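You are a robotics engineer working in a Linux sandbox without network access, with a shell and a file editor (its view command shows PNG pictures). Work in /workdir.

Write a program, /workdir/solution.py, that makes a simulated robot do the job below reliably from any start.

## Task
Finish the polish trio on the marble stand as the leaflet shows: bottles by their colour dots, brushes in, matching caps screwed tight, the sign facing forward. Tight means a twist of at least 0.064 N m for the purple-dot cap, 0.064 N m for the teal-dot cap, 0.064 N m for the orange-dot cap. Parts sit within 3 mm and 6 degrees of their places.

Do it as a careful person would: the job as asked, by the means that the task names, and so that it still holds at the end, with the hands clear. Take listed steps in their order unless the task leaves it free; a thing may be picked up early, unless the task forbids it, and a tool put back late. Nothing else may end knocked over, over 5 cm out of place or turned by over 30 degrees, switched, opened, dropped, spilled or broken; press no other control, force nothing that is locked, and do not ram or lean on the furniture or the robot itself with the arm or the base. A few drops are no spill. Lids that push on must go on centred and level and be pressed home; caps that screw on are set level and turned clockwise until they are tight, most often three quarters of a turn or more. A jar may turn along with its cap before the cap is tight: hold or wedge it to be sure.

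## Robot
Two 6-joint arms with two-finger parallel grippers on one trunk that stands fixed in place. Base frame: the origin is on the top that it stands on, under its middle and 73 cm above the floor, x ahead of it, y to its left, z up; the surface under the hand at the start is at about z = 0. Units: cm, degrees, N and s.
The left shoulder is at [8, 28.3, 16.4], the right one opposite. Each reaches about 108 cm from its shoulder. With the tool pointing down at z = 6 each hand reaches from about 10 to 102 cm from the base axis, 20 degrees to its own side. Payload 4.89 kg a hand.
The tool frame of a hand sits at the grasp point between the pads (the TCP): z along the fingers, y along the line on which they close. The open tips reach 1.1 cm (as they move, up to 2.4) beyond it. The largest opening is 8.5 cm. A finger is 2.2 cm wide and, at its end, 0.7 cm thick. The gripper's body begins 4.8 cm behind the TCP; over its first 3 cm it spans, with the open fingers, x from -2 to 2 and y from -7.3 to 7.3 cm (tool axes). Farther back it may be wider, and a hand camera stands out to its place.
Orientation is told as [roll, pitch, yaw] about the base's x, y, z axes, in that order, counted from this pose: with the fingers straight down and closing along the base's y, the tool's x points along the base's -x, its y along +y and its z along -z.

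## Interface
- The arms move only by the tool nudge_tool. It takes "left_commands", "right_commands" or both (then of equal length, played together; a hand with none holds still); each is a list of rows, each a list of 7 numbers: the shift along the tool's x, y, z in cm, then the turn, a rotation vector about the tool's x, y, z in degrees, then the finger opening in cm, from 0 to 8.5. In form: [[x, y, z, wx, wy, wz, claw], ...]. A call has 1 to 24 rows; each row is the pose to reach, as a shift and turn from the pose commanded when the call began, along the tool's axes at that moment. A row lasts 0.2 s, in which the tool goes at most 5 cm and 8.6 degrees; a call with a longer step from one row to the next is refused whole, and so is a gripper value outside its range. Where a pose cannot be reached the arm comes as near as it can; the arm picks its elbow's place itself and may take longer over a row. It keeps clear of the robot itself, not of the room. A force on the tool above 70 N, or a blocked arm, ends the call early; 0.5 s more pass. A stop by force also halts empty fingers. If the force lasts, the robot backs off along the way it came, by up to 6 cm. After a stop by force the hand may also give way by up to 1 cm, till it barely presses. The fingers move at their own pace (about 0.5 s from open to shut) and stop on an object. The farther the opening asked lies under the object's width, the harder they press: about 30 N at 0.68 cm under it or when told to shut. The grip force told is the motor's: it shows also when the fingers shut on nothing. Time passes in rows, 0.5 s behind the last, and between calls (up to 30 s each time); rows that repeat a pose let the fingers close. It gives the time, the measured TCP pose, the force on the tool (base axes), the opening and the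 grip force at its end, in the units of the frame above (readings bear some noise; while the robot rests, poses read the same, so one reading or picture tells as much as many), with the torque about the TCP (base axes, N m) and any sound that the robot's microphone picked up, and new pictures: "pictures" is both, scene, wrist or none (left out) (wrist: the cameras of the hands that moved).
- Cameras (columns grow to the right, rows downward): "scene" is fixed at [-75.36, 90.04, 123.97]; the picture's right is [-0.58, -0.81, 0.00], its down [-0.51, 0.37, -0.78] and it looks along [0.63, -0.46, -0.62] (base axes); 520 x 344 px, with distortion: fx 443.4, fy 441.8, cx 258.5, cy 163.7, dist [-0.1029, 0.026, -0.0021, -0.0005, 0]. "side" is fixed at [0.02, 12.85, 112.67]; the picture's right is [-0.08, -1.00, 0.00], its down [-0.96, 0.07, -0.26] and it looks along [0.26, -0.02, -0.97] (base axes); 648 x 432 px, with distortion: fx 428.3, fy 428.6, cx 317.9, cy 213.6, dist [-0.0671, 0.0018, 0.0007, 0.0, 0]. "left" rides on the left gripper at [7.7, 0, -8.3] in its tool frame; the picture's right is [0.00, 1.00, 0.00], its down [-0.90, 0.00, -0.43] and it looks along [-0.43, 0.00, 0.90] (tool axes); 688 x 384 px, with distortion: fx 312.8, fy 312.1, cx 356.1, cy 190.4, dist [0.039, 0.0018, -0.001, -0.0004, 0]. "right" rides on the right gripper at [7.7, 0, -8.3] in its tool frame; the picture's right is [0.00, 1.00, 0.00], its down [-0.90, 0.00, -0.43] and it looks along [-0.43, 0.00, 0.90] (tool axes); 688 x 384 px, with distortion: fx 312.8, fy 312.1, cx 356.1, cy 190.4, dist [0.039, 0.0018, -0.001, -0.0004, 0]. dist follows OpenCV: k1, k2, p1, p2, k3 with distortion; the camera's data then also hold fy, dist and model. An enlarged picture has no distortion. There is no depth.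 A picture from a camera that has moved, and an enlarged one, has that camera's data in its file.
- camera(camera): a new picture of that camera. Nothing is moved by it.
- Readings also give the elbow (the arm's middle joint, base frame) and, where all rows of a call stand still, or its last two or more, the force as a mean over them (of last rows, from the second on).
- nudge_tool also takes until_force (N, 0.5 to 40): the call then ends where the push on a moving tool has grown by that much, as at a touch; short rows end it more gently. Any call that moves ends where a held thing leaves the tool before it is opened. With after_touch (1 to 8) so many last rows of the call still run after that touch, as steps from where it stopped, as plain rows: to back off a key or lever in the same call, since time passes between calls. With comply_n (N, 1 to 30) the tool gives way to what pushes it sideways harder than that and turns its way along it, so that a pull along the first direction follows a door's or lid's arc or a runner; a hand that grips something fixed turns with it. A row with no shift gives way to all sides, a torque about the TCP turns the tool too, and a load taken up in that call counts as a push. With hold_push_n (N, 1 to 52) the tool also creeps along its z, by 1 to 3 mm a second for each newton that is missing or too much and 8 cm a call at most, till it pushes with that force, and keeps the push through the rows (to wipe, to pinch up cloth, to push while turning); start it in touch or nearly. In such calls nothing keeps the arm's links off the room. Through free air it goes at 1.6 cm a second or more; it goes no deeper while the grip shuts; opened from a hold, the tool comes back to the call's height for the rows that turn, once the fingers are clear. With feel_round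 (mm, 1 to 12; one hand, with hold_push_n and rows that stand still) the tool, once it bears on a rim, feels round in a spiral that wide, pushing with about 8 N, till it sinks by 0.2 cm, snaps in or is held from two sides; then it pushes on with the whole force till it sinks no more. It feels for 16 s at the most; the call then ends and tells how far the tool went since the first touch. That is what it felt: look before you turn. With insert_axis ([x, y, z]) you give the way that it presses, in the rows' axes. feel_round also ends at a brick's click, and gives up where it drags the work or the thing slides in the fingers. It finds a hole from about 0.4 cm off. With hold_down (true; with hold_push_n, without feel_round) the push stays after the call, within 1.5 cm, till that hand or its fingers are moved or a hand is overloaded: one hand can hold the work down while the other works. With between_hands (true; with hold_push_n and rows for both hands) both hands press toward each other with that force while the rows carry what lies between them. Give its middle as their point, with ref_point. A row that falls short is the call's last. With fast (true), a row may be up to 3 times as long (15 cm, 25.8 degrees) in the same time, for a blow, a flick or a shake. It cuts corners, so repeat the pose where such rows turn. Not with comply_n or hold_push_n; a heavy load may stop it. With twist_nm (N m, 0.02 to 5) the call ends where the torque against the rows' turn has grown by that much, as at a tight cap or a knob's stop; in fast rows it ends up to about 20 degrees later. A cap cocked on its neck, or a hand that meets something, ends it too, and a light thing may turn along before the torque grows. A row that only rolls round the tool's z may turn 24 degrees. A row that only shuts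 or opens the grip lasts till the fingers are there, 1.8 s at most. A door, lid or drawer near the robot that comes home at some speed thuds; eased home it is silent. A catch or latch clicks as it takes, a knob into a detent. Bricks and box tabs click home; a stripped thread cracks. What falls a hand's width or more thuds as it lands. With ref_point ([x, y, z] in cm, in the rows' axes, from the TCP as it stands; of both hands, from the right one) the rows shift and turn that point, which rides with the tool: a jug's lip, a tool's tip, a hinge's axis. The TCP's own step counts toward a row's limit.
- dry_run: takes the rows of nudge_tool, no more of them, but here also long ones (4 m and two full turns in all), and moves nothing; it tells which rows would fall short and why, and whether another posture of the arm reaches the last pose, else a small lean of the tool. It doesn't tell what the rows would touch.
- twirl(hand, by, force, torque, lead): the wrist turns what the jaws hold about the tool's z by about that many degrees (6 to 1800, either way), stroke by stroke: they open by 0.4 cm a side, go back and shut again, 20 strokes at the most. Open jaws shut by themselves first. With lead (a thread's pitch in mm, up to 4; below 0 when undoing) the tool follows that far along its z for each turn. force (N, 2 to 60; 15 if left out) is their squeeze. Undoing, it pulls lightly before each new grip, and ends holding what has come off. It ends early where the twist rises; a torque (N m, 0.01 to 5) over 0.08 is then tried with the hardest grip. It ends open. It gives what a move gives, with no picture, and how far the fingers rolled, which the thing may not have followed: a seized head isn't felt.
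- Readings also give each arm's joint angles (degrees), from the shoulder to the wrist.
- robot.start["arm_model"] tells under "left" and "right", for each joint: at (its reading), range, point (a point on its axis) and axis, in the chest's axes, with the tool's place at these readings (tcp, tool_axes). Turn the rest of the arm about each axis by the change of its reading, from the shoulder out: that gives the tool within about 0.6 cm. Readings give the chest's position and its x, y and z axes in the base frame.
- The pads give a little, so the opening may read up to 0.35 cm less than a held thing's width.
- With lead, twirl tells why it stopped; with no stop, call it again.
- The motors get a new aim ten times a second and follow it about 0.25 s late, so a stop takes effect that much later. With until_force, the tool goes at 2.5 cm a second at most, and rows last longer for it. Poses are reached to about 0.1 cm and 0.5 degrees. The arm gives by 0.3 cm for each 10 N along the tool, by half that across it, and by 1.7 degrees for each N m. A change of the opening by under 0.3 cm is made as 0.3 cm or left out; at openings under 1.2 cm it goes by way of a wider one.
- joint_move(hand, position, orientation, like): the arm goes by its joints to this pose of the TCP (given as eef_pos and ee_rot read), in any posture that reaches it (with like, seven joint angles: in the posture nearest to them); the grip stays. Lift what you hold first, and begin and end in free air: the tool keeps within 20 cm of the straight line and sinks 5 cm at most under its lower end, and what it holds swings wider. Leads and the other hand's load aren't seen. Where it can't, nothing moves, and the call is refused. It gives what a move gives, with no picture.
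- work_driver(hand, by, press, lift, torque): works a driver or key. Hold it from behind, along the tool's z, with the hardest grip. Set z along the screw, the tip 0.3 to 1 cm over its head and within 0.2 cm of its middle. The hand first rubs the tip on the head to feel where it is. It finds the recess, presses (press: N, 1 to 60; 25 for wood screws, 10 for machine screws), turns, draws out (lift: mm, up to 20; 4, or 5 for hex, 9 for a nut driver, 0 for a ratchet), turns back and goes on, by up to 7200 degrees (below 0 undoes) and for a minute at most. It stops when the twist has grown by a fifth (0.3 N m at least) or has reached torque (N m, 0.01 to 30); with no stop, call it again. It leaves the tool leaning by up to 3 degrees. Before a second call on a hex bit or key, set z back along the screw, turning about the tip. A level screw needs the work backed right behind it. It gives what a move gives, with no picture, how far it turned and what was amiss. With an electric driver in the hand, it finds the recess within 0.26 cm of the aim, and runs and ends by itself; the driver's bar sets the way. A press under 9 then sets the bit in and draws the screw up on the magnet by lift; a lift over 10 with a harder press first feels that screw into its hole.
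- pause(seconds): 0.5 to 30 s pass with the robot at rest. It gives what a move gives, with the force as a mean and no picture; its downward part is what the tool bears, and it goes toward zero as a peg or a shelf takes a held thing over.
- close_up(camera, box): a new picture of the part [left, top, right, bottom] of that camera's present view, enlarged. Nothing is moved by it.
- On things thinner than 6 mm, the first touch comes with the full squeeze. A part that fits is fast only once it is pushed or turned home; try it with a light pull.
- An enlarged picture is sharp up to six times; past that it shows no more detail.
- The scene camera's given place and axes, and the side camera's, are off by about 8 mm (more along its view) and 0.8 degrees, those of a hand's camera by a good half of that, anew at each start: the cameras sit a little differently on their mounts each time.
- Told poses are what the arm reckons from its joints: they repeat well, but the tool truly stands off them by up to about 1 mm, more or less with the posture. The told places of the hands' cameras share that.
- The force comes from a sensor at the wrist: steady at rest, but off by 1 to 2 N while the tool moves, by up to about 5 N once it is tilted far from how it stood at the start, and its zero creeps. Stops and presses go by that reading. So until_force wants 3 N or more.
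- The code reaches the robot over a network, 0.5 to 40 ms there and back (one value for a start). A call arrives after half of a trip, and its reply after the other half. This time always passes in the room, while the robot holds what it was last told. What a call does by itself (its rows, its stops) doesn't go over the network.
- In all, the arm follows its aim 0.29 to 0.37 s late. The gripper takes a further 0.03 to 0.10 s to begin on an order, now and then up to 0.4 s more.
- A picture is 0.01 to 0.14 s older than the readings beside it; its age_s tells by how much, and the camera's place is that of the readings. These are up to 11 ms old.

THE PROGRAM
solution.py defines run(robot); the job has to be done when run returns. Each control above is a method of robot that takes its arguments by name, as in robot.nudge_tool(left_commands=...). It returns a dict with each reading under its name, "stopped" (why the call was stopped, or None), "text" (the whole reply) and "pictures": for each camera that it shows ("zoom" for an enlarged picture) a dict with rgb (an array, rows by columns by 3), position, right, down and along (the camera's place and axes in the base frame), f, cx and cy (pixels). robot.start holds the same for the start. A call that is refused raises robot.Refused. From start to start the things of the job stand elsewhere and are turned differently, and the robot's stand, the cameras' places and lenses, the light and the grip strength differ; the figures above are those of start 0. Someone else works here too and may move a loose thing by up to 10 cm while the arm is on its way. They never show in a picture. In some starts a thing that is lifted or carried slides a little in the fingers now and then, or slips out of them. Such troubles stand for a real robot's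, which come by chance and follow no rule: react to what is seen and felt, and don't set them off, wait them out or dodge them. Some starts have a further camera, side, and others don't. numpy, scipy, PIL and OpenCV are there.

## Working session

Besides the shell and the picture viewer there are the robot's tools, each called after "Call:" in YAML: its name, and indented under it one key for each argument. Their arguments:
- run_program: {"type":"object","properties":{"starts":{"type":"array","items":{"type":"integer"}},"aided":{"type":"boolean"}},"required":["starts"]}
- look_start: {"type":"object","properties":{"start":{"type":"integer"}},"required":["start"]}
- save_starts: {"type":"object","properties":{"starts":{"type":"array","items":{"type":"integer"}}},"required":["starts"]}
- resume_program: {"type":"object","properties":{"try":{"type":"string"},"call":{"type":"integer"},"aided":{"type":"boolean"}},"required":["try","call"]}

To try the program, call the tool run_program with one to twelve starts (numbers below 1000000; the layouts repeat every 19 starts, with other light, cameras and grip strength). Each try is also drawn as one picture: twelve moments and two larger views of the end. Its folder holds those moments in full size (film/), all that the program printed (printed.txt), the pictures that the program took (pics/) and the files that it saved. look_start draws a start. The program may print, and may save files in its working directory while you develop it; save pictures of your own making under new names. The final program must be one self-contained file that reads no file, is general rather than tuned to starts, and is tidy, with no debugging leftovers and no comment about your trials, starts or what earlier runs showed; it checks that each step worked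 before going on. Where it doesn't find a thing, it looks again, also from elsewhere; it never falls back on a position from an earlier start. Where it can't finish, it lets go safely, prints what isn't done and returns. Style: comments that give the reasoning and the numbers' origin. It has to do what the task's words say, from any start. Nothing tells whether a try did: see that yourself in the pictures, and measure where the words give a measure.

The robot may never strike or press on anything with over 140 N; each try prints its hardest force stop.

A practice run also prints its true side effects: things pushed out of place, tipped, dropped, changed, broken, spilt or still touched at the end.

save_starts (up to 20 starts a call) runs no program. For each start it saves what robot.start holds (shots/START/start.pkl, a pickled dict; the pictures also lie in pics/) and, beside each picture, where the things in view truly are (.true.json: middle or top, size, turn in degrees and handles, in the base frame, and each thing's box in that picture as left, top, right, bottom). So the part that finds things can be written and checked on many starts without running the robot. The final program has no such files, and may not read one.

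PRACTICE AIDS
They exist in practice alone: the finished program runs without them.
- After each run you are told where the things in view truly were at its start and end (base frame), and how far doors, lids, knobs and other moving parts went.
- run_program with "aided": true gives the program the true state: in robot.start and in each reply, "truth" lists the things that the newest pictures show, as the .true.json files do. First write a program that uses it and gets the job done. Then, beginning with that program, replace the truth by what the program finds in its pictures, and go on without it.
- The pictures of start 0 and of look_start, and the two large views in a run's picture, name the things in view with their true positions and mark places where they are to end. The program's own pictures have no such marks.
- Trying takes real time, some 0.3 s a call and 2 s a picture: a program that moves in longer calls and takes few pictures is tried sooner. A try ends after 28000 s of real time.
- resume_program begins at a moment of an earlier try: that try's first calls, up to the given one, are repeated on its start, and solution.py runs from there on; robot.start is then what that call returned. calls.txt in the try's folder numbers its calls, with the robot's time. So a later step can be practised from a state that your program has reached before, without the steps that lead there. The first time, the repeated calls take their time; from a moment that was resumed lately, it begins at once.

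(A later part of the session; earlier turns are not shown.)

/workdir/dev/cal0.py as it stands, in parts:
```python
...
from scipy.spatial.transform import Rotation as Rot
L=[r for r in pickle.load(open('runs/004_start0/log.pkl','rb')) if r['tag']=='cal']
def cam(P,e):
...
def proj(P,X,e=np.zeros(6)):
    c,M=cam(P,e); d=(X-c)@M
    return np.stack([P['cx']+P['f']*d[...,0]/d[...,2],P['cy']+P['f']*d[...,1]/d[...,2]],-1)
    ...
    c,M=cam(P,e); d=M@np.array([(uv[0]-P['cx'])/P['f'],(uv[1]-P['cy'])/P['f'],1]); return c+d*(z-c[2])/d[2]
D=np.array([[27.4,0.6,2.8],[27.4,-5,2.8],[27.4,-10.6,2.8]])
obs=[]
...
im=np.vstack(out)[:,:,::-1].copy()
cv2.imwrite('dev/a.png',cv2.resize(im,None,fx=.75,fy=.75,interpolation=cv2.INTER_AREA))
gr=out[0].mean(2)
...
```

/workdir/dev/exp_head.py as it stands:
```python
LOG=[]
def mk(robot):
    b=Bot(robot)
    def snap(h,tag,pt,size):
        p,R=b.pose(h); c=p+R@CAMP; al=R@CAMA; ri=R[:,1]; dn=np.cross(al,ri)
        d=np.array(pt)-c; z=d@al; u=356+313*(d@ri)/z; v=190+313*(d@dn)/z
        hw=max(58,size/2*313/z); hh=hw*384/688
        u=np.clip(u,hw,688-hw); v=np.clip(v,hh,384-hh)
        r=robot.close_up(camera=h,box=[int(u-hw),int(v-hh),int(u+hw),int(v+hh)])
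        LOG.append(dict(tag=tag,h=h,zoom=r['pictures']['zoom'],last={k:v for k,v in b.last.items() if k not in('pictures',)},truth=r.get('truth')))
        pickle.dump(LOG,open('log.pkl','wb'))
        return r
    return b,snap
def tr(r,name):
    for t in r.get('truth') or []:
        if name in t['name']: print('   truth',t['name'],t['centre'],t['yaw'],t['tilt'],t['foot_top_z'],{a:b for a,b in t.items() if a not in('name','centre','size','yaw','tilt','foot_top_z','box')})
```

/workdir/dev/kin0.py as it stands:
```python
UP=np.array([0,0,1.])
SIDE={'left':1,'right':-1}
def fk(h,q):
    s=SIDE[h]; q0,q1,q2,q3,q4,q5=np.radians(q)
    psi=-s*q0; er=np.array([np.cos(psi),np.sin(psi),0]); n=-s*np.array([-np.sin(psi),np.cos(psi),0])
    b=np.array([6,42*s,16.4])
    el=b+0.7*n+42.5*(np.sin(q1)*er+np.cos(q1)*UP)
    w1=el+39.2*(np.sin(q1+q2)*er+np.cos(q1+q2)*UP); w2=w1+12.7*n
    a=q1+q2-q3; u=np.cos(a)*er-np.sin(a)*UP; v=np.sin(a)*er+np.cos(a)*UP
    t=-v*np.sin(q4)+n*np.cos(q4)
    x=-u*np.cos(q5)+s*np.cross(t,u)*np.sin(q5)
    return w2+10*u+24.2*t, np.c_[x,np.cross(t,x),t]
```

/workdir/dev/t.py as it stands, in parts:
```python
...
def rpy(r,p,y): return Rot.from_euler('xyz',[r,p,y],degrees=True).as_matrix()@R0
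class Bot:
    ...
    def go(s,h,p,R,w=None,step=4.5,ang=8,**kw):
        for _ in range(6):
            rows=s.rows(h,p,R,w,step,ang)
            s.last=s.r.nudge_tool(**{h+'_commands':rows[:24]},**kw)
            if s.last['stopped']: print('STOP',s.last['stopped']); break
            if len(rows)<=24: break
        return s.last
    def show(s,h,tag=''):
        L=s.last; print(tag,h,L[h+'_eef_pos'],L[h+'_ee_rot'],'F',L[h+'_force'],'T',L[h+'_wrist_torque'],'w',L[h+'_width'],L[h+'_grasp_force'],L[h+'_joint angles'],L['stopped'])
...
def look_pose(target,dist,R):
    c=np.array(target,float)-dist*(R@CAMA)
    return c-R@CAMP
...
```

Call:
resume_program:
  try: "runs/005_start0"
  call: 82
  aided: true

```text
start 0: the program ran to its end; ended at 443 s after 154 calls; force stops 0; side effects: none; picture: runs/006_start0/film.png
truly, at the start (base frame, cm): open polish bottle middle [37.3, 9.6, 3.1], turned -32.0 degrees; open polish bottle middle [31.5, 22.3, 3.3], turned 110.0 degrees; open polish bottle middle [15.3, 12.0, 2.7], turned -84.0 degrees; header sign middle [41.1, 18.4, 6.4], turned -85.0 degrees; purple-dot cap middle [28.2, -16.2, 1.0], turned 113.0 degrees; teal-dot cap middle [26.1, -26.3, 2.5], turned -87.0 degrees; orange-dot cap middle [26.4, -39.9, 1.0], turned -130.0 degrees; leaflet middle [58.6, -7.1, 13.3], turned -88.0 degrees; leaflet middle [58.4, 56.5, 13.3], turned -90.0 degrees; marble bottle stand middle [31.0, -5.0, 1.4], turned -90.0 degrees; swatch stick middle [39.9, 34.8, 1.8], turned -89.0 degrees; brush rack middle [32.9, -25.9, 2.9], turned -87.0 degrees; swatch stick middle [36.3, 34.8, 1.8], turned -90.0 degrees; knurled knob middle [38.5, 47.5, 0.7], turned -90.0 degrees; spacer collar middle [41.0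, 56.5, 0.5], turned -90.0 degrees; bottle board middle [34.1, 17.9, 1.3], turned -85.0 degrees
truly, at the end (base frame, cm): open polish bottle middle [37.3, 9.6, 3.1], turned -32.0 degrees; open polish bottle middle [30.0, -5.0, 4.1], turned 83.0 degrees; open polish bottle middle [15.3, 12.0, 2.7], turned -84.0 degrees; header sign middle [41.1, 17.6, 7.2], turned -86.0 degrees; purple-dot cap middle [28.2, -16.2, 1.0], turned 113.0 degrees; teal-dot cap middle [30.0, -5.0, 7.5], turned 97.0 degrees; orange-dot cap middle [26.4, -39.9, 1.0], turned -130.0 degrees; marble bottle stand middle [31.0, -5.0, 1.4], turned -90.0 degrees; brush rack middle [32.9, -25.9, 2.9], turned -87.0 degrees; bottle board middle [34.1, 17.8, 1.3], turned -85.0 degrees; leaflet middle [58.6, -7.1, 13.3], turned -88.0 degrees; leaflet middle [57.0, 57.2, 13.3], turned -90.0 degrees; spacer collar middle [41.0, 56.5, 0.5], turned -90.0 degrees; swatch stick middle [29.4, 34.8, 1.8], turned -89.0 degrees; swatch stick middle [32.6, 34.8, 1.8], turned -91.0 degrees; swatch stick middle [25.8, 34.8, 1.8], turned -90.0 degrees
truly, parts that move: window handle turns from 0 (shut) to 90 (open) degrees: 0 at the start, 0 to 0 on the way, 0 at the end
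e to the torque asked for
['fingers rolled: 14.0', 'strokes: 2', 'stopped: the twist at the wrist rose to the torque asked for']
   truth teal-dot cap [30.0, -4.9, 7.5] 88.0 1 [5.7, 9.4] {}
   truth open polish bottle [37.3, 9.6, 3.1] -32.0 18 [-0.1, 6.2] {}
   truth open polish bottle [30.0, -5.0, 4.1] 82.0 1 [1.4, 6.8] {}
   truth open polish bottle [15.3, 12.0, 2.7] -84.0 0 [0.0, 5.3] {}
grip 24.4 1.96
undo [(-32.7, -0.01), (-31.0, -0.01), (-29.0, -0.02), (-26.8, -0.02), (-24.8, -0.03), (-22.7, -0.04), (-20.8, -0.03), (-18.8, -0.08), (-16.9, -0.11), (-15.1, -0.11), (-13.2, -0.1), (-11.1, -0.13), (-9.2, -0.13), (-7.1, -0.11)]
redo [(-8.6, 0.0), (-10.7, 0.0), (-12.7, -0.01), (-14.7, -0.02), (-16.7, -0.03), (-18.9, -0.01), (-20.9, 0.0), (-22.9, 0.0)]
twirl 0.4 right [30.11, -4.96, 9.85] [-0.4, 0.4, 34.9] F [0.4, 0.9, -0.8] T [-0.14, 0.03, -0.03] w 2.96 0.1 [39.5, 2.6, 0.0, 126.5, 128.7, 90.3, 4.6] it turns too hard, or the strokes slip, at about 0.26 N m
['fingers rolled: 91.0', 'strokes: 4', 'stopped: it turns too hard, or the strokes slip, at about 0.26 N m']
   truth teal-dot cap [30.0, -5.0, 7.5] 86.0 0 [5.7, 9.4] {}
   truth open polish bottle [37.3, 9.6, 3.1] -32.0 18 [-0.1, 6.2] {}
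   truth open polish bottle [30.0, -5.0, 4.1] 82.0 0 [1.4, 6.7] {}
   truth open polish bottle [15.3, 12.0, 2.7] -84.0 0 [0.0, 5.3] {}
grip 27.6 1.96
undo [(37.1, -0.02), (39.2, -0.01), (40.9, -0.01), (42.9, 0.02), (45.0, -0.01), (47.0, -0.01), (49.0, -0.02), (51.1, -0.04), (53.0, -0.09), (54.9, -0.11), (56.7, -0.12), (58.7, -0.13), (61.0, -0.11), (62.9, -0.11)]
redo [(61.1, -0.02), (59.0, 0.0), (57.0, -0.01), (55.1, 0.01), (53.0, 0.01), (50.9, 0.0), (49.1, 0.0), (47.1, 0.0)]
twirl 0.7 right [30.03, -4.98, 9.76] [-0.1, 0.3, 47.6] F [-0.2, -0.1, 0.7] T [0.0, -0.05, -0.01] w 2.96 0.1 [39.4, 2.5, 0.0, 126.8, 129.0, 90.2, -8.2] None
['fingers rolled: 180.0', 'strokes: 4']
   truth teal-dot cap [30.0, -5.0, 7.5] 85.0 0 [5.7, 9.4] {}
   truth open polish bottle [37.3, 9.6, 3.1] -32.0 18 [-0.1, 6.2] {}
   truth open polish bottle [30.0, -5.0, 4.1] 81.0 0 [1.4, 6.7] {}
   truth open polish bottle [15.3, 12.0, 2.7] -84.0 0 [0.0, 5.3] {}
grip 28.3 1.96
undo [(49.6, 0.0), (51.6, -0.01), (53.6, -0.01), (55.7, -0.03), (57.7, 0.0), (59.8, -0.04), (61.8, -0.02), (63.6, -0.01), (65.6, -0.08), (67.4, -0.1), (69.3, -0.11), (71.5, -0.14), (73.3, -0.11), (75.3, -0.11)]
redo [(73.8, -0.01), (71.7, -0.02), (69.7, -0.01), (67.6, -0.02), (65.6, -0.02), (63.5, 0.0), (61.8, -0.02), (59.8, -0.01)]
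```

```bash
cd /workdir; grep -v "37.3, 9.6\|15.3, 12.0\|^redo" runs/006_start0/printed.txt | head -17 | cut -c1-260
```

```text
grip 27.9 1.96
undo [(2.1, -0.02), (4.2, -0.01), (6.2, -0.03), (8.3, -0.03), (10.3, -0.02), (12.3, -0.05), (14.0, -0.08), (15.8, -0.14), (17.8, -0.12), (20.0, -0.1), (21.9, -0.1), (23.9, -0.11), (25.9, -0.09), (27.9, -0.07)]
twirl 0.1 right [30.08, -4.95, 9.82] [-0.7, -0.4, -6.1] F [0.1, 1.1, -0.7] T [-0.18, 0.01, -0.02] w 2.96 0.1 [39.7, 2.6, 0.0, 126.6, 129.1, 90.8, 45.8] the twist at the wrist rose to the torque asked for
['fingers rolled: 14.0', 'strokes: 2', 'stopped: the twist at the wrist rose to the torque asked for']
   truth teal-dot cap [30.0, -5.0, 7.5] 89.0 0 [5.7, 9.4] {}
   truth open polish bottle [30.0, -5.0, 4.1] 85.0 0 [1.4, 6.7] {}
grip 27.8 1.96
undo [(-4.1, -0.04), (-2.0, -0.03), (0.0, -0.01), (2.1, -0.04), (4.1, -0.02), (6.0, -0.04), (8.0, -0.1), (9.8, -0.11), (11.8, -0.09), (13.7, -0.12), (15.8, -0.12), (17.7, -0.11), (20.0, -0.09), (21.9, -0.09)]
twirl 0.15 right [30.1, -4.96, 9.82] [-0.6, -0.4, -14.6] F [-0.2, 1.3, 0.6] T [-0.19, -0.03, -0.02] w 3.04 0.1 [39.7, 2.6, 0.0, 126.6, 128.9, 90.6, 54.3] the twist at the wrist rose to the torque asked for
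['fingers rolled: 9.0', 'strokes: 2', 'stopped: the twist at the wrist rose to the torque asked for']
   truth teal-dot cap [30.0, -5.0, 7.5] 88.0 0 [5.7, 9.4] {}
   truth open polish bottle [30.0, -5.0, 4.1] 84.0 0 [1.4, 6.7] {}
grip 27.3 1.96
undo [(-12.5, -0.02), (-10.5, -0.02), (-8.3, -0.03), (-6.5, -0.02), (-4.6, -0.02), (-2.6, -0.03), (-0.7, -0.1), (1.4, -0.11), (3.2, -0.13), (5.3, -0.12), (7.2, -0.12), (9.4, -0.12), (11.3, -0.12), (13.3, -0.1)]
twirl 0.25 right [30.13, -4.98, 9.87] [-0.6, -0.5, -34.8] F [0.3, 0.7, -0.3] T [-0.11, 0.03, -0.01] w 3.04 0.0 [39.6, 2.7, 0.0, 126.4, 128.6, 90.7, 74.4] the twist at the wrist rose to the torque asked for
['fingers rolled: 14.0', 'strokes: 2', 'stopped: the twist at the wrist rose to the torque asked for']
   truth teal-dot cap [30.0, -4.9, 7.5] 88.0 1 [5.7, 9.4] {}
```

```bash
cd /workdir; mkdir -p dev/src
cat > dev/src/10_geometry.py <<'E'
# ---------------------------------------------------------------------------------------------
# Geometry. A pose is a 4 x 4 matrix; stacks of poses are handled at once.
# ---------------------------------------------------------------------------------------------
X, Y, Z = np.eye(3)
TOOL_DOWN = np.diag([-1.0, 1.0, -1.0])  # the tool's axes at roll = pitch = yaw = 0


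def unit(v):
    return v / np.linalg.norm(v, axis=-1, keepdims=True)


def turn(axis, degrees):
    return Rotation.from_rotvec(np.multiply.outer(np.radians(degrees), axis)).as_matrix()


def pose(place=(0, 0, 0), axes=np.eye(3)):
    place, axes = np.asarray(place, float), np.asarray(axes, float)
    out = np.zeros(np.broadcast_shapes(place.shape[:-1], axes.shape[:-2]) + (4, 4))
    out[..., :3, :3], out[..., :3, 3], out[..., 3, 3] = axes, place, 1
    return out


def shifted(at, by):
    """The pose moved by a vector of the base frame."""
    return pose(at[..., :3, 3] + by, at[..., :3, :3])


def placed(at, points):
    """Points given in the frame of a pose, in the frame that the pose is given in."""
    return points @ np.swapaxes(at[..., :3, :3], -1, -2) + at[..., None, :3, 3]


def gap(a, b):
    """Distance (cm) and angle (degrees) between two poses."""
    cosine = (np.sum(a[..., :3, :3] * b[..., :3, :3], axis=(-1, -2)) - 1) / 2
    return (np.linalg.norm(a[..., :3, 3] - b[..., :3, 3], axis=-1),
            np.degrees(np.arccos(np.clip(cosine, -1, 1))))


def between(a, b, shares):
    """Poses on the straight way from a to b."""
    swing = Rotation.from_matrix(a[:3, :3].T @ b[:3, :3]).as_rotvec()
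    return pose(a[:3, 3] + np.outer(shares, b[:3, 3] - a[:3, 3]),
                a[:3, :3] @ Rotation.from_rotvec(np.outer(shares, swing)).as_matrix())


def heading(v):
    return np.degrees(np.arctan2(v[..., 1], v[..., 0]))


def tilt(at):
    """Degrees between the pose's z axis and straight up."""
    return np.degrees(np.arccos(np.clip(at[..., 2, 2], -1, 1)))


def grid(xs, ys, zs):
    return np.stack(np.meshgrid(xs, ys, zs, indexing="ij"), -1).reshape(-1, 3).astype(float)


def balls(centres, radius):
    """Rows of x, y, z, radius: the form in which the robot and its load meet obstacles."""
    centres = np.asarray(centres, float)
    return np.concatenate([centres, np.full(centres.shape[:-1] + (1,), radius)], -1)


def rod(a, b, radius, count):
    return balls(np.linspace(a, b, count, axis=-2), radius)


def ball_gap(a, b):
    """The least gap between two sets of balls."""
    ca, cb = a[..., :3], b[..., :3]
    squares = ((ca ** 2).sum(-1)[..., None] + (cb ** 2).sum(-1)[..., None, :]
               - 2 * ca @ np.swapaxes(cb, -1, -2))
    return (np.sqrt(np.maximum(squares, 0)) - a[..., 3:] - b[..., None, :, 3]).min((-1, -2))


E
cat > dev/src/20_arm.py <<'E'
# ---------------------------------------------------------------------------------------------
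# The arms: kinematics and bulk. Lengths and ranges follow from robot.start["arm_model"].
# ---------------------------------------------------------------------------------------------
SIDE = {"left": 1, "right": -1}
OTHER = {"left": "right", "right": "left"}
UPPER_ARM, FOREARM, WRIST_LINK, TOOL_LENGTH, WRIST_INSET = 42.5, 39.2, 10.0, 24.2, 13.4
# The joint ranges less a few degrees, and short of the stretched elbow and the straight wrist,
# where a small move of the tool would need a large one of the joints.
JOINT_LOW = np.array([-160, -90, 15, -60, 18, -171])
JOINT_HIGH = np.array([160, 105, 160, 267, 162, 171])
# The idle arm stands tall, its shoulder turned back, so the other one reaches all of the table.
PARK_JOINTS = np.array([45.0, 0, 42, 87, 135, 45])
OPEN = 8.5
CAMERA_PLACE, CAMERA_SLANT = np.array([7.7, 0, -8.3]), 25.5  # in the tool's frame, as told


def arm_root(hand):
    return np.array([6.0, 42.0 * SIDE[hand], 16.4])


def pan_axes(hand, pan):
    """Level unit vectors: along the arm, and across it toward the robot's middle."""
    out = np.concatenate([np.cos(pan), -SIDE[hand] * np.sin(pan), 0 * pan], -1)
    return out, -SIDE[hand] * np.cross(Z, out)


def forward(hand, joints):
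    """For rows of joint angles: tool poses, and balls round the upper and the lower links."""
    pan, lift, bend, pitch, swing, roll = np.radians(np.atleast_2d(joints)).T[..., None]
    out, inward = pan_axes(hand, pan)
    root = arm_root(hand) + 0 * out
    elbow = root + 0.7 * inward + UPPER_ARM * (np.sin(lift) * out + np.cos(lift) * Z)
    wrist = elbow + FOREARM * (np.sin(lift + bend) * out + np.cos(lift + bend) * Z)
    corner = wrist + (WRIST_INSET - 0.7) * inward
    link = np.cos(lift + bend - pitch) * out - np.sin(lift + bend - pitch) * Z
    tool_z = np.cos(swing) * inward + SIDE[hand] * np.sin(swing) * np.cross(link, inward)
    tool_x = SIDE[hand] * np.sin(roll) * np.cross(tool_z, link) - np.cos(roll) * link
    knuckle = corner + WRIST_LINK * link
    tool = pose(knuckle + TOOL_LENGTH * tool_z,
                np.stack([tool_x, np.cross(tool_z, tool_x), tool_z], -1))
    upper = np.concatenate([  # radii of the housings and tubes as the cameras show them
        rod(root - 16 * Z, root - 16 * Z, 7.4, 1), rod(root - 10 * Z, root + 2 * Z, 6.2, 4),
        rod(root + 4 * inward, root + 15.8 * inward, 6.2, 4),
        rod(root + 13.8 * inward, elbow + 13.1 * inward, 5.0, 11)], 1)
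    lower = np.concatenate([
        rod(elbow + 2 * inward, elbow + 14 * inward, 5.8, 3), rod(elbow, wrist, 4.0, 10),
        rod(wrist - 2 * inward, corner, 4.2, 4), rod(corner, corner + 11 * link, 4.2, 4),
        rod(knuckle - 2 * tool_z, knuckle + 9 * tool_z, 4.2, 4)], 1)
    return tool, upper, lower


def inverse(hand, tools):
    """Joint angles for tool poses in the start's posture (elbow up); NaN where out of range."""
    tools = np.reshape(tools, (-1, 4, 4))
    tool_x, tool_z = tools[:, :3, 0], tools[:, :3, 2]
    knuckle = tools[:, :3, 3] - TOOL_LENGTH * tool_z - arm_root(hand)
    with np.errstate(invalid="ignore", divide="ignore"):
        pan = (-SIDE[hand] * np.arctan2(knuckle[:, 1], knuckle[:, 0])
               - np.arcsin(WRIST_INSET / np.maximum(np.hypot(*knuckle[:, :2].T), 1e-6)))
        out, inward = pan_axes(hand, pan[:, None])
        swing = np.arccos(np.sum(tool_z * inward, 1))
        slope = np.arctan2(-np.sum(tool_z * out, 1), -tool_z[:, 2])
        link = np.cos(slope)[:, None] * out - np.sin(slope)[:, None] * Z
        wrist = knuckle - WRIST_LINK * link
        reach, rise = np.sum(wrist * out, 1), wrist[:, 2]
        bend = np.arccos((reach ** 2 + rise ** 2 - UPPER_ARM ** 2 - FOREARM ** 2)
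                         / (2 * UPPER_ARM * FOREARM))
        lift = np.arctan2(reach, rise) - np.arctan2(FOREARM * np.sin(bend),
                                                    UPPER_ARM + FOREARM * np.cos(bend))
        roll = np.arctan2(SIDE[hand] * np.sum(tool_x * np.cross(tool_z, link), 1),
                          -np.sum(tool_x * link, 1))
        joints = np.degrees(np.stack([pan, lift, bend, lift + bend - slope, swing, roll], 1))
        # The knuckle has to stay 8 cm ahead of the pan axis, or the pan joint whips round.
        good = (((joints > JOINT_LOW) & (joints < JOINT_HIGH)).all(1)
                & (np.sum(knuckle * out, 1) > 8))
    joints[~good] = np.nan
    return joints


def tip_reach(opening):
    """How far the finger tips lie beyond the TCP: they swing on links of 5.75 cm."""
    return np.sqrt(5.75 ** 2 - (opening / 2 - 0.57) ** 2) - 3.3


def hand_bulk(opening):
    """Balls round the gripper in the tool's frame; the pads' edges are exact points."""
    half, tip = opening / 2, tip_reach(opening)
    knee = np.array([0, 5.0 + 0.2 * opening, -7.6 - 0.2 * (opening - 3)])
    finger = np.concatenate([
        balls(grid(np.linspace(-1.1, 1.1, 5), [half, half + 0.75], [tip]), 0),
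        balls(grid([-1.1, 1.1], [half, half + 0.75], tip - np.arange(0.6, 3.8, 0.6)), 0),
        balls(grid([-0.75, 0, 0.75], [half + 1.4], tip - np.arange(0.6, 3.8, 1.0)), 0),
        balls(grid([-1, 0, 1], [half + 1.0], [tip - 4.5]), 0.9),
        balls(grid([-0.4, 0.4], [half + 2.4], [tip - 5.1]), 0.9),
        rod([0, half + 2.4, tip - 5.1], knee + [0, 0.4, 0], 1.2, 4)[1:]])
    return np.concatenate([
        finger, finger * [1, -1, 1, 1],
        balls(grid([0], [-2.2, 0, 2.2], [-7.0]), 2.4),  # palm
        rod([0, 0, -11.0], [0, 0, -13.5], 4.3, 2),  # body
        balls(grid([-4.3], [0], [-9.9, -11.6]), 2.3),  # the box on its back
        balls([[8.5, 0, -10.6]], 2.8), balls([[5.5, 0, -12.2]], 1.3)])  # camera and strut


E
cat > dev/src/00_head.py <<'E'
"""Finish the polish trio."""
import cv2
import numpy as np
from scipy import ndimage
from scipy.optimize import least_squares
from scipy.spatial.transform import Rotation

E
cat dev/src/00_head.py dev/src/10_geometry.py dev/src/20_arm.py dev/kin0.py > dev/t.py; cat >> dev/t.py <<'E'
np.set_printoptions(precision=2,suppress=True)
rng=np.random.default_rng(0)
for h in SIDE:
    q=np.array([20,10,100,100,90,0])+rng.normal(size=(5,6))*20
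    T,u,l=forward(h,q); p,R=fk(h,q[0]); print(abs(T[0]-pose(p,R)).max(), abs(inverse(h,T)-q).max(1))
    T,u,l=forward(h,PARK_JOINTS); print(T[0])
for q in ([-23.8,-49.1,154.9,111.1,87.7,-24.1],[6.0,-24.1,156.4,132.4,90.0,6.0],[7.8,-34.7,151.4,136.3,92.8,7.3]):
    T,u,l=forward('right',q); H=hand_bulk(8.5); Hw=np.concatenate([placed(T,H[:,:3]),H[None,:,3:]],-1)
    print(ball_gap(Hw,u),ball_gap(l[:,9:],u),ball_gap(Hw,l[:,:15]))
print(len(H))
E
python3 dev/t.py
cat dev/base.py dev/exp_head.py > solution.py; cat >> solution.py <<'E'
def run(robot):
    b,snap=mk(robot); h='right'
    b.go('left',[66.9,37.3,40],rpy(0,0,0)); b.go('left',[50,55,45],rpy(0,0,0))
    b.go(h,[45,-7,36],rpy(0,0,0))
    def look(t,d,o):
        R=rpy(*o); b.go(h,look_pose(t,d,R),R); b.show(h); r=robot.camera(camera=h); LOG.append(r['pictures'][h]); pickle.dump(LOG,open('log.pkl','wb'))
    look([40,-45,0],50,(0,0,-60))
    b.go(h,[35,-5,36],rpy(0,0,0)); b.go(h,[35,-5,36],rpy(0,0,100))
    look([4,0,6],36,(0,-10,170))
    look([4,0,6],30,(0,-30,175))
    look([2,0,6],30,(0,5,150))
    look([2,0,30],40,(0,-55,175))
    b.go(h,[30,-5,36],rpy(0,0,100)); b.go(h,[30,-5,36],rpy(0,0,0))
    def dry(p,o):
        rows=b.rows(h,p,rpy(*o),step=8,ang=20); print(p,o,len(rows),robot.dry_run(right_commands=rows)['text'][:500])
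    for p,o in [([26.4,-39.9,4],(0,0,0)),([26.4,-39.9,4],(0,0,90)),([26,-26,4],(0,0,0)),([22,-22,4],(0,0,90)),([9.2,1,5],(0,0,90)),([9.2,1,5],(0,0,160)),([12,1,5],(0,0,160)),([6.2,-8,5],(0,0,90)),([12,-15,4],(0,0,90))]: dry(p,o)
E
```

```text
3.552713678800501e-15 [0. 0. 0. 0. 0.]
[[-0.46 -0.25  0.85 40.73]
 [-0.25  0.96  0.15 12.52]
 [-0.85 -0.15 -0.5  83.  ]
 [ 0.    0.    0.    1.  ]]
3.552713678800501e-15 [0. 0. 0. 0. 0.]
[[ -0.46   0.25   0.85  40.73]
 [  0.25   0.96  -0.15 -12.52]
 [ -0.85   0.15  -0.5   83.  ]
 [  0.     0.     0.     1.  ]]
[0.91] [5.81] [8.52]
[4.35] [5.27] [9.12]
[8.71] [8.41] [8.83]
117
```

Call:
run_program:
  starts: [0]

```text
start 0: the program ran to its end; ended at 27 s after 26 calls; force stops 0; side effects: none; picture: runs/007_start0/film.png
truly, at the start (base frame, cm): open polish bottle middle [37.3, 9.6, 3.1], turned -32.0 degrees; open polish bottle middle [31.5, 22.3, 3.3], turned 110.0 degrees; open polish bottle middle [15.3, 12.0, 2.7], turned -84.0 degrees; header sign middle [41.1, 18.4, 6.4], turned -85.0 degrees; purple-dot cap middle [28.2, -16.2, 1.0], turned 113.0 degrees; teal-dot cap middle [26.1, -26.3, 2.5], turned -87.0 degrees; orange-dot cap middle [26.4, -39.9, 1.0], turned -130.0 degrees; leaflet middle [58.6, -7.1, 13.3], turned -88.0 degrees; leaflet middle [58.4, 56.5, 13.3], turned -90.0 degrees; marble bottle stand middle [31.0, -5.0, 1.4], turned -90.0 degrees; swatch stick middle [39.9, 34.8, 1.8], turned -89.0 degrees; brush rack middle [32.9, -25.9, 2.9], turned -87.0 degrees; swatch stick middle [36.3, 34.8, 1.8], turned -90.0 degrees; knurled knob middle [38.5, 47.5, 0.7], turned -90.0 degrees; spacer collar middle [41.0, 56.5, 0.5], turned -90.0 degrees; bottle board middle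 [34.1, 17.9, 1.3], turned -85.0 degrees
truly, at the end (base frame, cm): open polish bottle middle [37.3, 9.6, 3.1], turned -32.0 degrees; polish brush middle [37.6, -21.4, 4.4], turned -87.0 degrees; open polish bottle middle [31.5, 22.3, 3.3], turned 110.0 degrees; polish brush middle [37.9, -25.6, 4.4], turned -87.0 degrees; open polish bottle middle [15.3, 12.0, 2.7], turned -84.0 degrees; polish brush middle [38.1, -29.8, 4.4], turned -87.0 degrees; header sign middle [41.1, 18.4, 6.4], turned -85.0 degrees; purple-dot cap middle [28.2, -16.2, 1.0], turned 113.0 degrees; teal-dot cap middle [26.1, -26.3, 2.5], turned -87.0 degrees; orange-dot cap middle [26.4, -39.9, 1.0], turned -130.0 degrees; marble bottle stand middle [31.0, -5.0, 1.4], turned -90.0 degrees; leaflet middle [58.4, 56.5, 13.3], turned -90.0 degrees; window handle middle [77.9, 65.6, 69.7], turned to 0.0 degrees (shut 0.0, open 90.0); leaflet middle [58.6, -7.1, 13.3], turned -88.0 degrees; brush rack middle [32.9, -25.9, 2.9], turned -87.0 degrees; bottle board middle [34.1, 17.9, 1.3], turned -85.0 degrees
truly, parts that move: window handle turns from 0 (shut) to 90 (open) degrees: 0 at the start, 0 to 0 on the way, 0 at the end
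 right [33.12, -33.03, 36.78] [0.1, 0.4, -60.1] F [0.0, 0.4, -0.1] T [-0.08, 0.0, 0.0] w 8.53 0.1 [-10.0, -32.7, 0.0, 109.7, 76.8, 89.6, 50.1] None
 right [15.66, -2.01, 28.55] [-0.2, -10.2, 169.7] F [-0.4, 0.8, 0.1] T [-0.12, -0.04, 0.0] w 8.53 0.2 [51.6, -13.1, 0.0, 109.8, 92.1, 80.9, -118.4] None
 right [17.8, -1.25, 19.64] [0.3, -30.0, 175.0] F [0.0, 2.1, 0.9] T [-0.27, -0.01, 0.12] w 8.53 0.0 [42.3, -1.7, 0.0, 113.5, 90.3, 68.6, -136.9] None
 right [5.09, -1.73, 25.15] [-0.1, 4.9, 149.9] F [0.1, 1.0, -0.6] T [-0.16, 0.01, -0.02] w 8.53 0.2 [74.9, -12.5, 0.0, 114.9, 101.3, 94.8, -75.0] None
 right [30.16, -2.36, 38.2] [0.1, -55.0, 174.9] F [0.6, 2.1, -0.5] T [-0.18, 0.23, 0.19] w 8.53 0.1 [27.4, 14.9, 0.0, 71.7, 36.3, 63.9, -159.9] None
[26.4, -39.9, 4] (0, 0, 0) 6 right hand would fall short: row 6 (row 6: the arm would meet the robot's body; short by 7.0 cm and 0.0 degrees; no clear posture reaches the last pose from here; it does with the tool turned by [-11.0, 11.0, 0.0] degrees about the base axes)
[26.4, -39.9, 4] (0, 0, 90) 6 right hand would fall short: row 6 (row 6: the arm would meet the robot's body; short by 3.5 cm and 7.0 degrees; no clear posture reaches the last pose from here; it does with the tool turned by [-11.0, -11.0, 0.0] degrees about the base axes)
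[26, -26, 4] (0, 0, 0) 5 every row is in reach
[22, -22, 4] (0, 0, 90) 5 every row is in reach
[9.2, 1, 5] (0, 0, 90) 5 right hand would fall short: row 5 (row 5: the arm would meet the robot's body; short by 1.5 cm and 3.0 degrees; no clear posture reaches the last pose from here; it does with the tool turned by [0.0, 15.0, 0.0] degrees about the base axes)
[9.2, 1, 5] (0, 0, 160) 8 every row is in reach
[12, 1, 5] (0, 0, 160) 8 every row is in reach
[6.2, -8, 5] (0, 0, 90) 5 every row is in reach
[12, -15, 4] (0, 0, 90) 5 every row is in reach
```

```bash
cd /workdir; cat > dev/post.py <<'E'
import pickle,numpy as np,cv2
exec(open('dev/cal0.py').read().split("D=np.array")[0].replace("L=[r for r in pickle.load(open('runs/004_start0/log.pkl','rb')) if r['tag']=='cal']",""))
e=np.r_[.272,.061,-1.057,np.radians([-.233,-.976,-.19])]
L=pickle.load(open('runs/007_start0/log.pkl','rb'))
ims=[]
def line(im,P,a,b,c):
    uv=proj(P,np.linspace(a,b,20),e); x=(uv-[P['cx'],P['cy']])/P['f']; uv=x*(1+.039*(x**2).sum(1,keepdims=True))*P['f']+[P['cx'],P['cy']]
    cv2.polylines(im,[(uv*1.4*16).astype(np.int32)],False,c,1,cv2.LINE_AA,4)
for i,P in enumerate(L):
    im=cv2.resize((255*(P['rgb'][:,:,::-1]/255.)**.6).astype(np.uint8),None,fx=1.4,fy=1.4)
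    if i==0:
        for y in(-55,-60,-65,-70): line(im,P,[20,y,0],[70,y,0],(0,0,255))
    elif i<4:
        for x in(-5,0,5,10): line(im,P,[x,-10,0],[x,10,0],(0,0,255))
        for y in(-5,0,5): line(im,P,[-5,y,0],[10,y,0],(0,0,255))
    if i<4: ims.append(im)
cv2.imwrite('dev/a.png',np.vstack([np.hstack(ims[:2]),np.hstack(ims[2:])]))
E
python3 dev/post.py
```

```text
(no output)
```

View /workdir/dev/a.png

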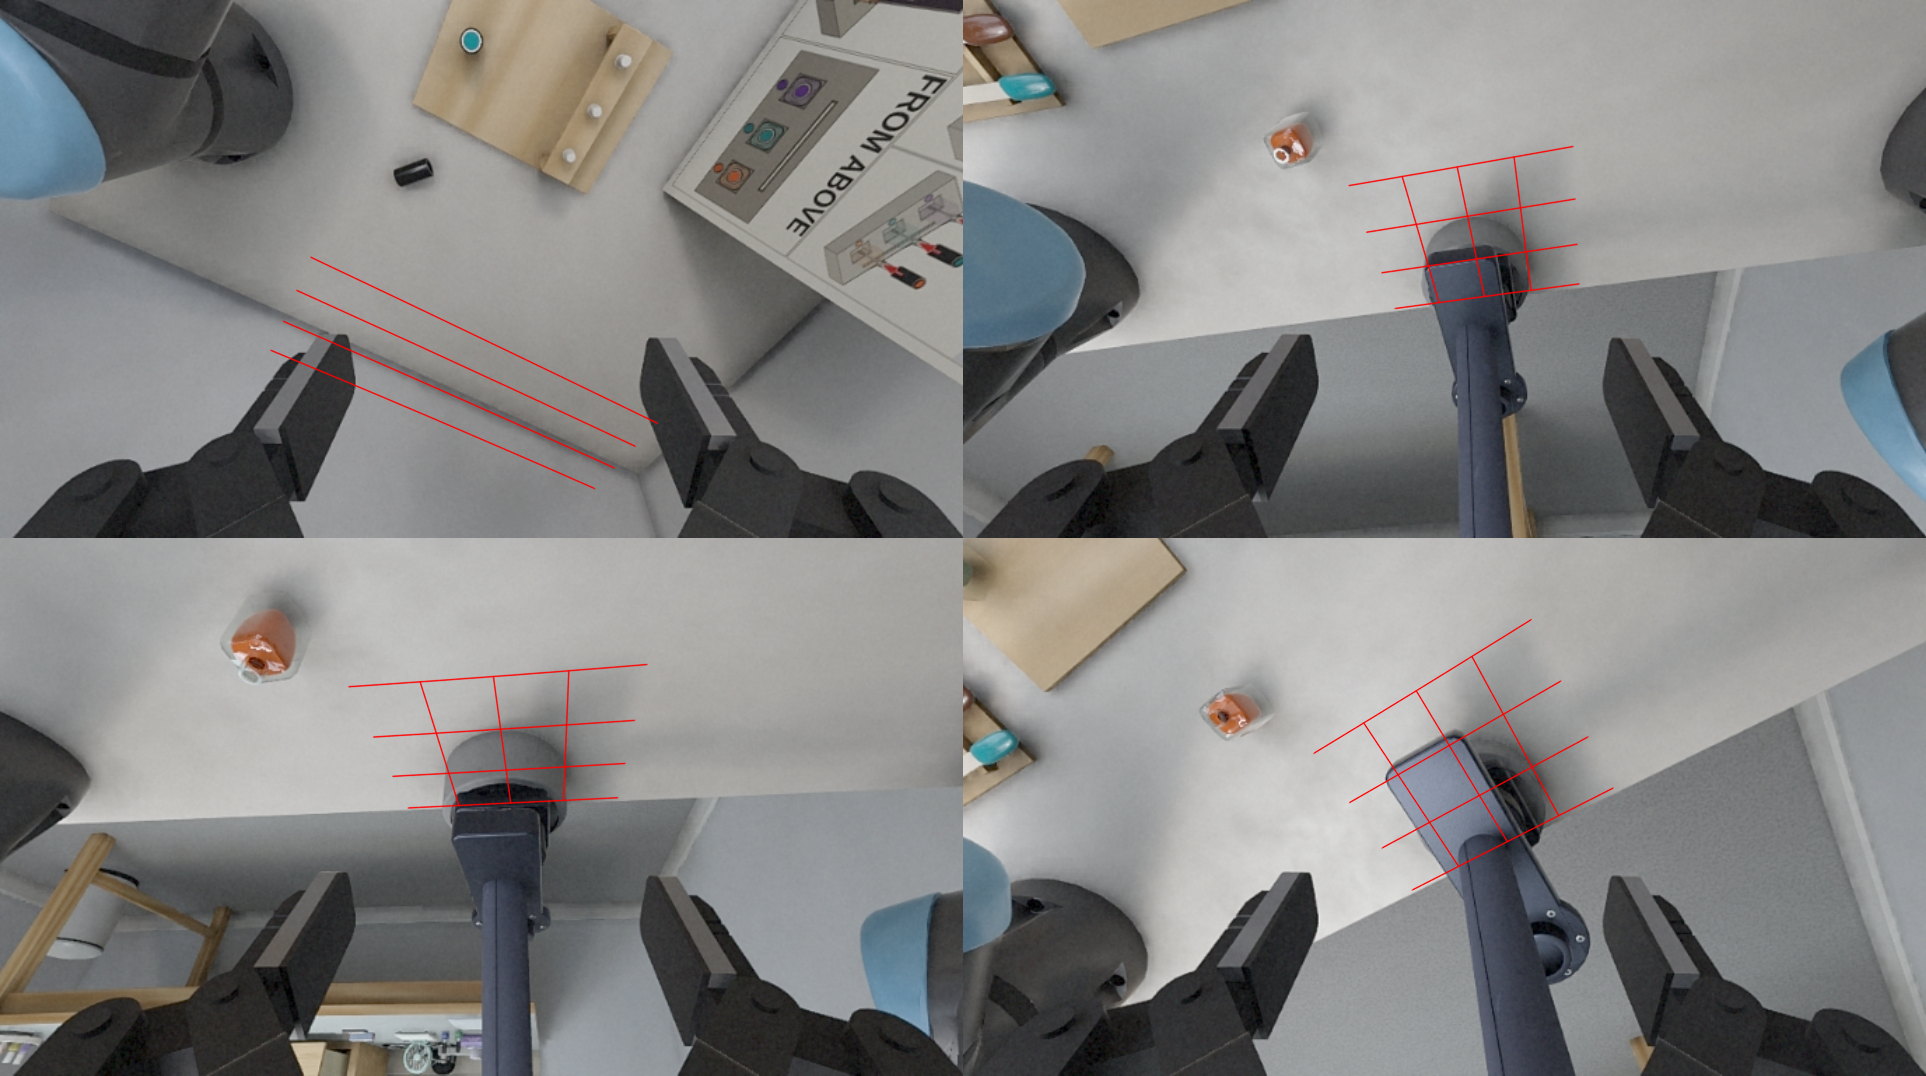

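```bash
cd /workdir; cat >> dev/post.py <<'E'
def ray(P,uv):
    c,M=cam(P,e); x=(np.array(uv)/1.4-[P['cx'],P['cy']])/P['f']; x=x/(1+.039*(x**2).sum()); d=M@np.r_[x,1]; return c,d/np.linalg.norm(d)
def tri(o):
    A=0;b=0
    for i,uv in o:
        c,d=ray(L[i],uv); N=np.eye(3)-np.outer(d,d); A=A+N; b=b+N@c
    return np.linalg.solve(A,b).round(1)
print(tri([(1,(467,265)),(2,(452,300)),(3,(425,237))]),tri([(1,(534,258)),(2,(540,295)),(3,(499,197))]))
print('pole foot',tri([(1,(514,330)),(2,(505,345)),(3,(524,315))]))
def ony(i,uv):
    c,d=ray(L[i],uv); return (c-d*c[1]/d[1]).round(1)
print(ony(3,(545,420)),ony(3,(565,535)),ony(1,(523,530)))
import pickle
for s in(13,17): print(pickle.load(open(f'shots/{s}/start.pkl','rb'))['pictures']['scene']['position'])
E
python3 dev/post.py
```

```text
[ 7.2  2.4 10.6] [ 7.  -2.6 10.5]
pole foot [-0.3 -0.  10.2]
[-2.2  0.  17.9] [-2.8  0.  23.4] [-2.4  0.  24.3]
[-9.33 -0.88 83.43]
[-9.96 -1.44 83.02]
```

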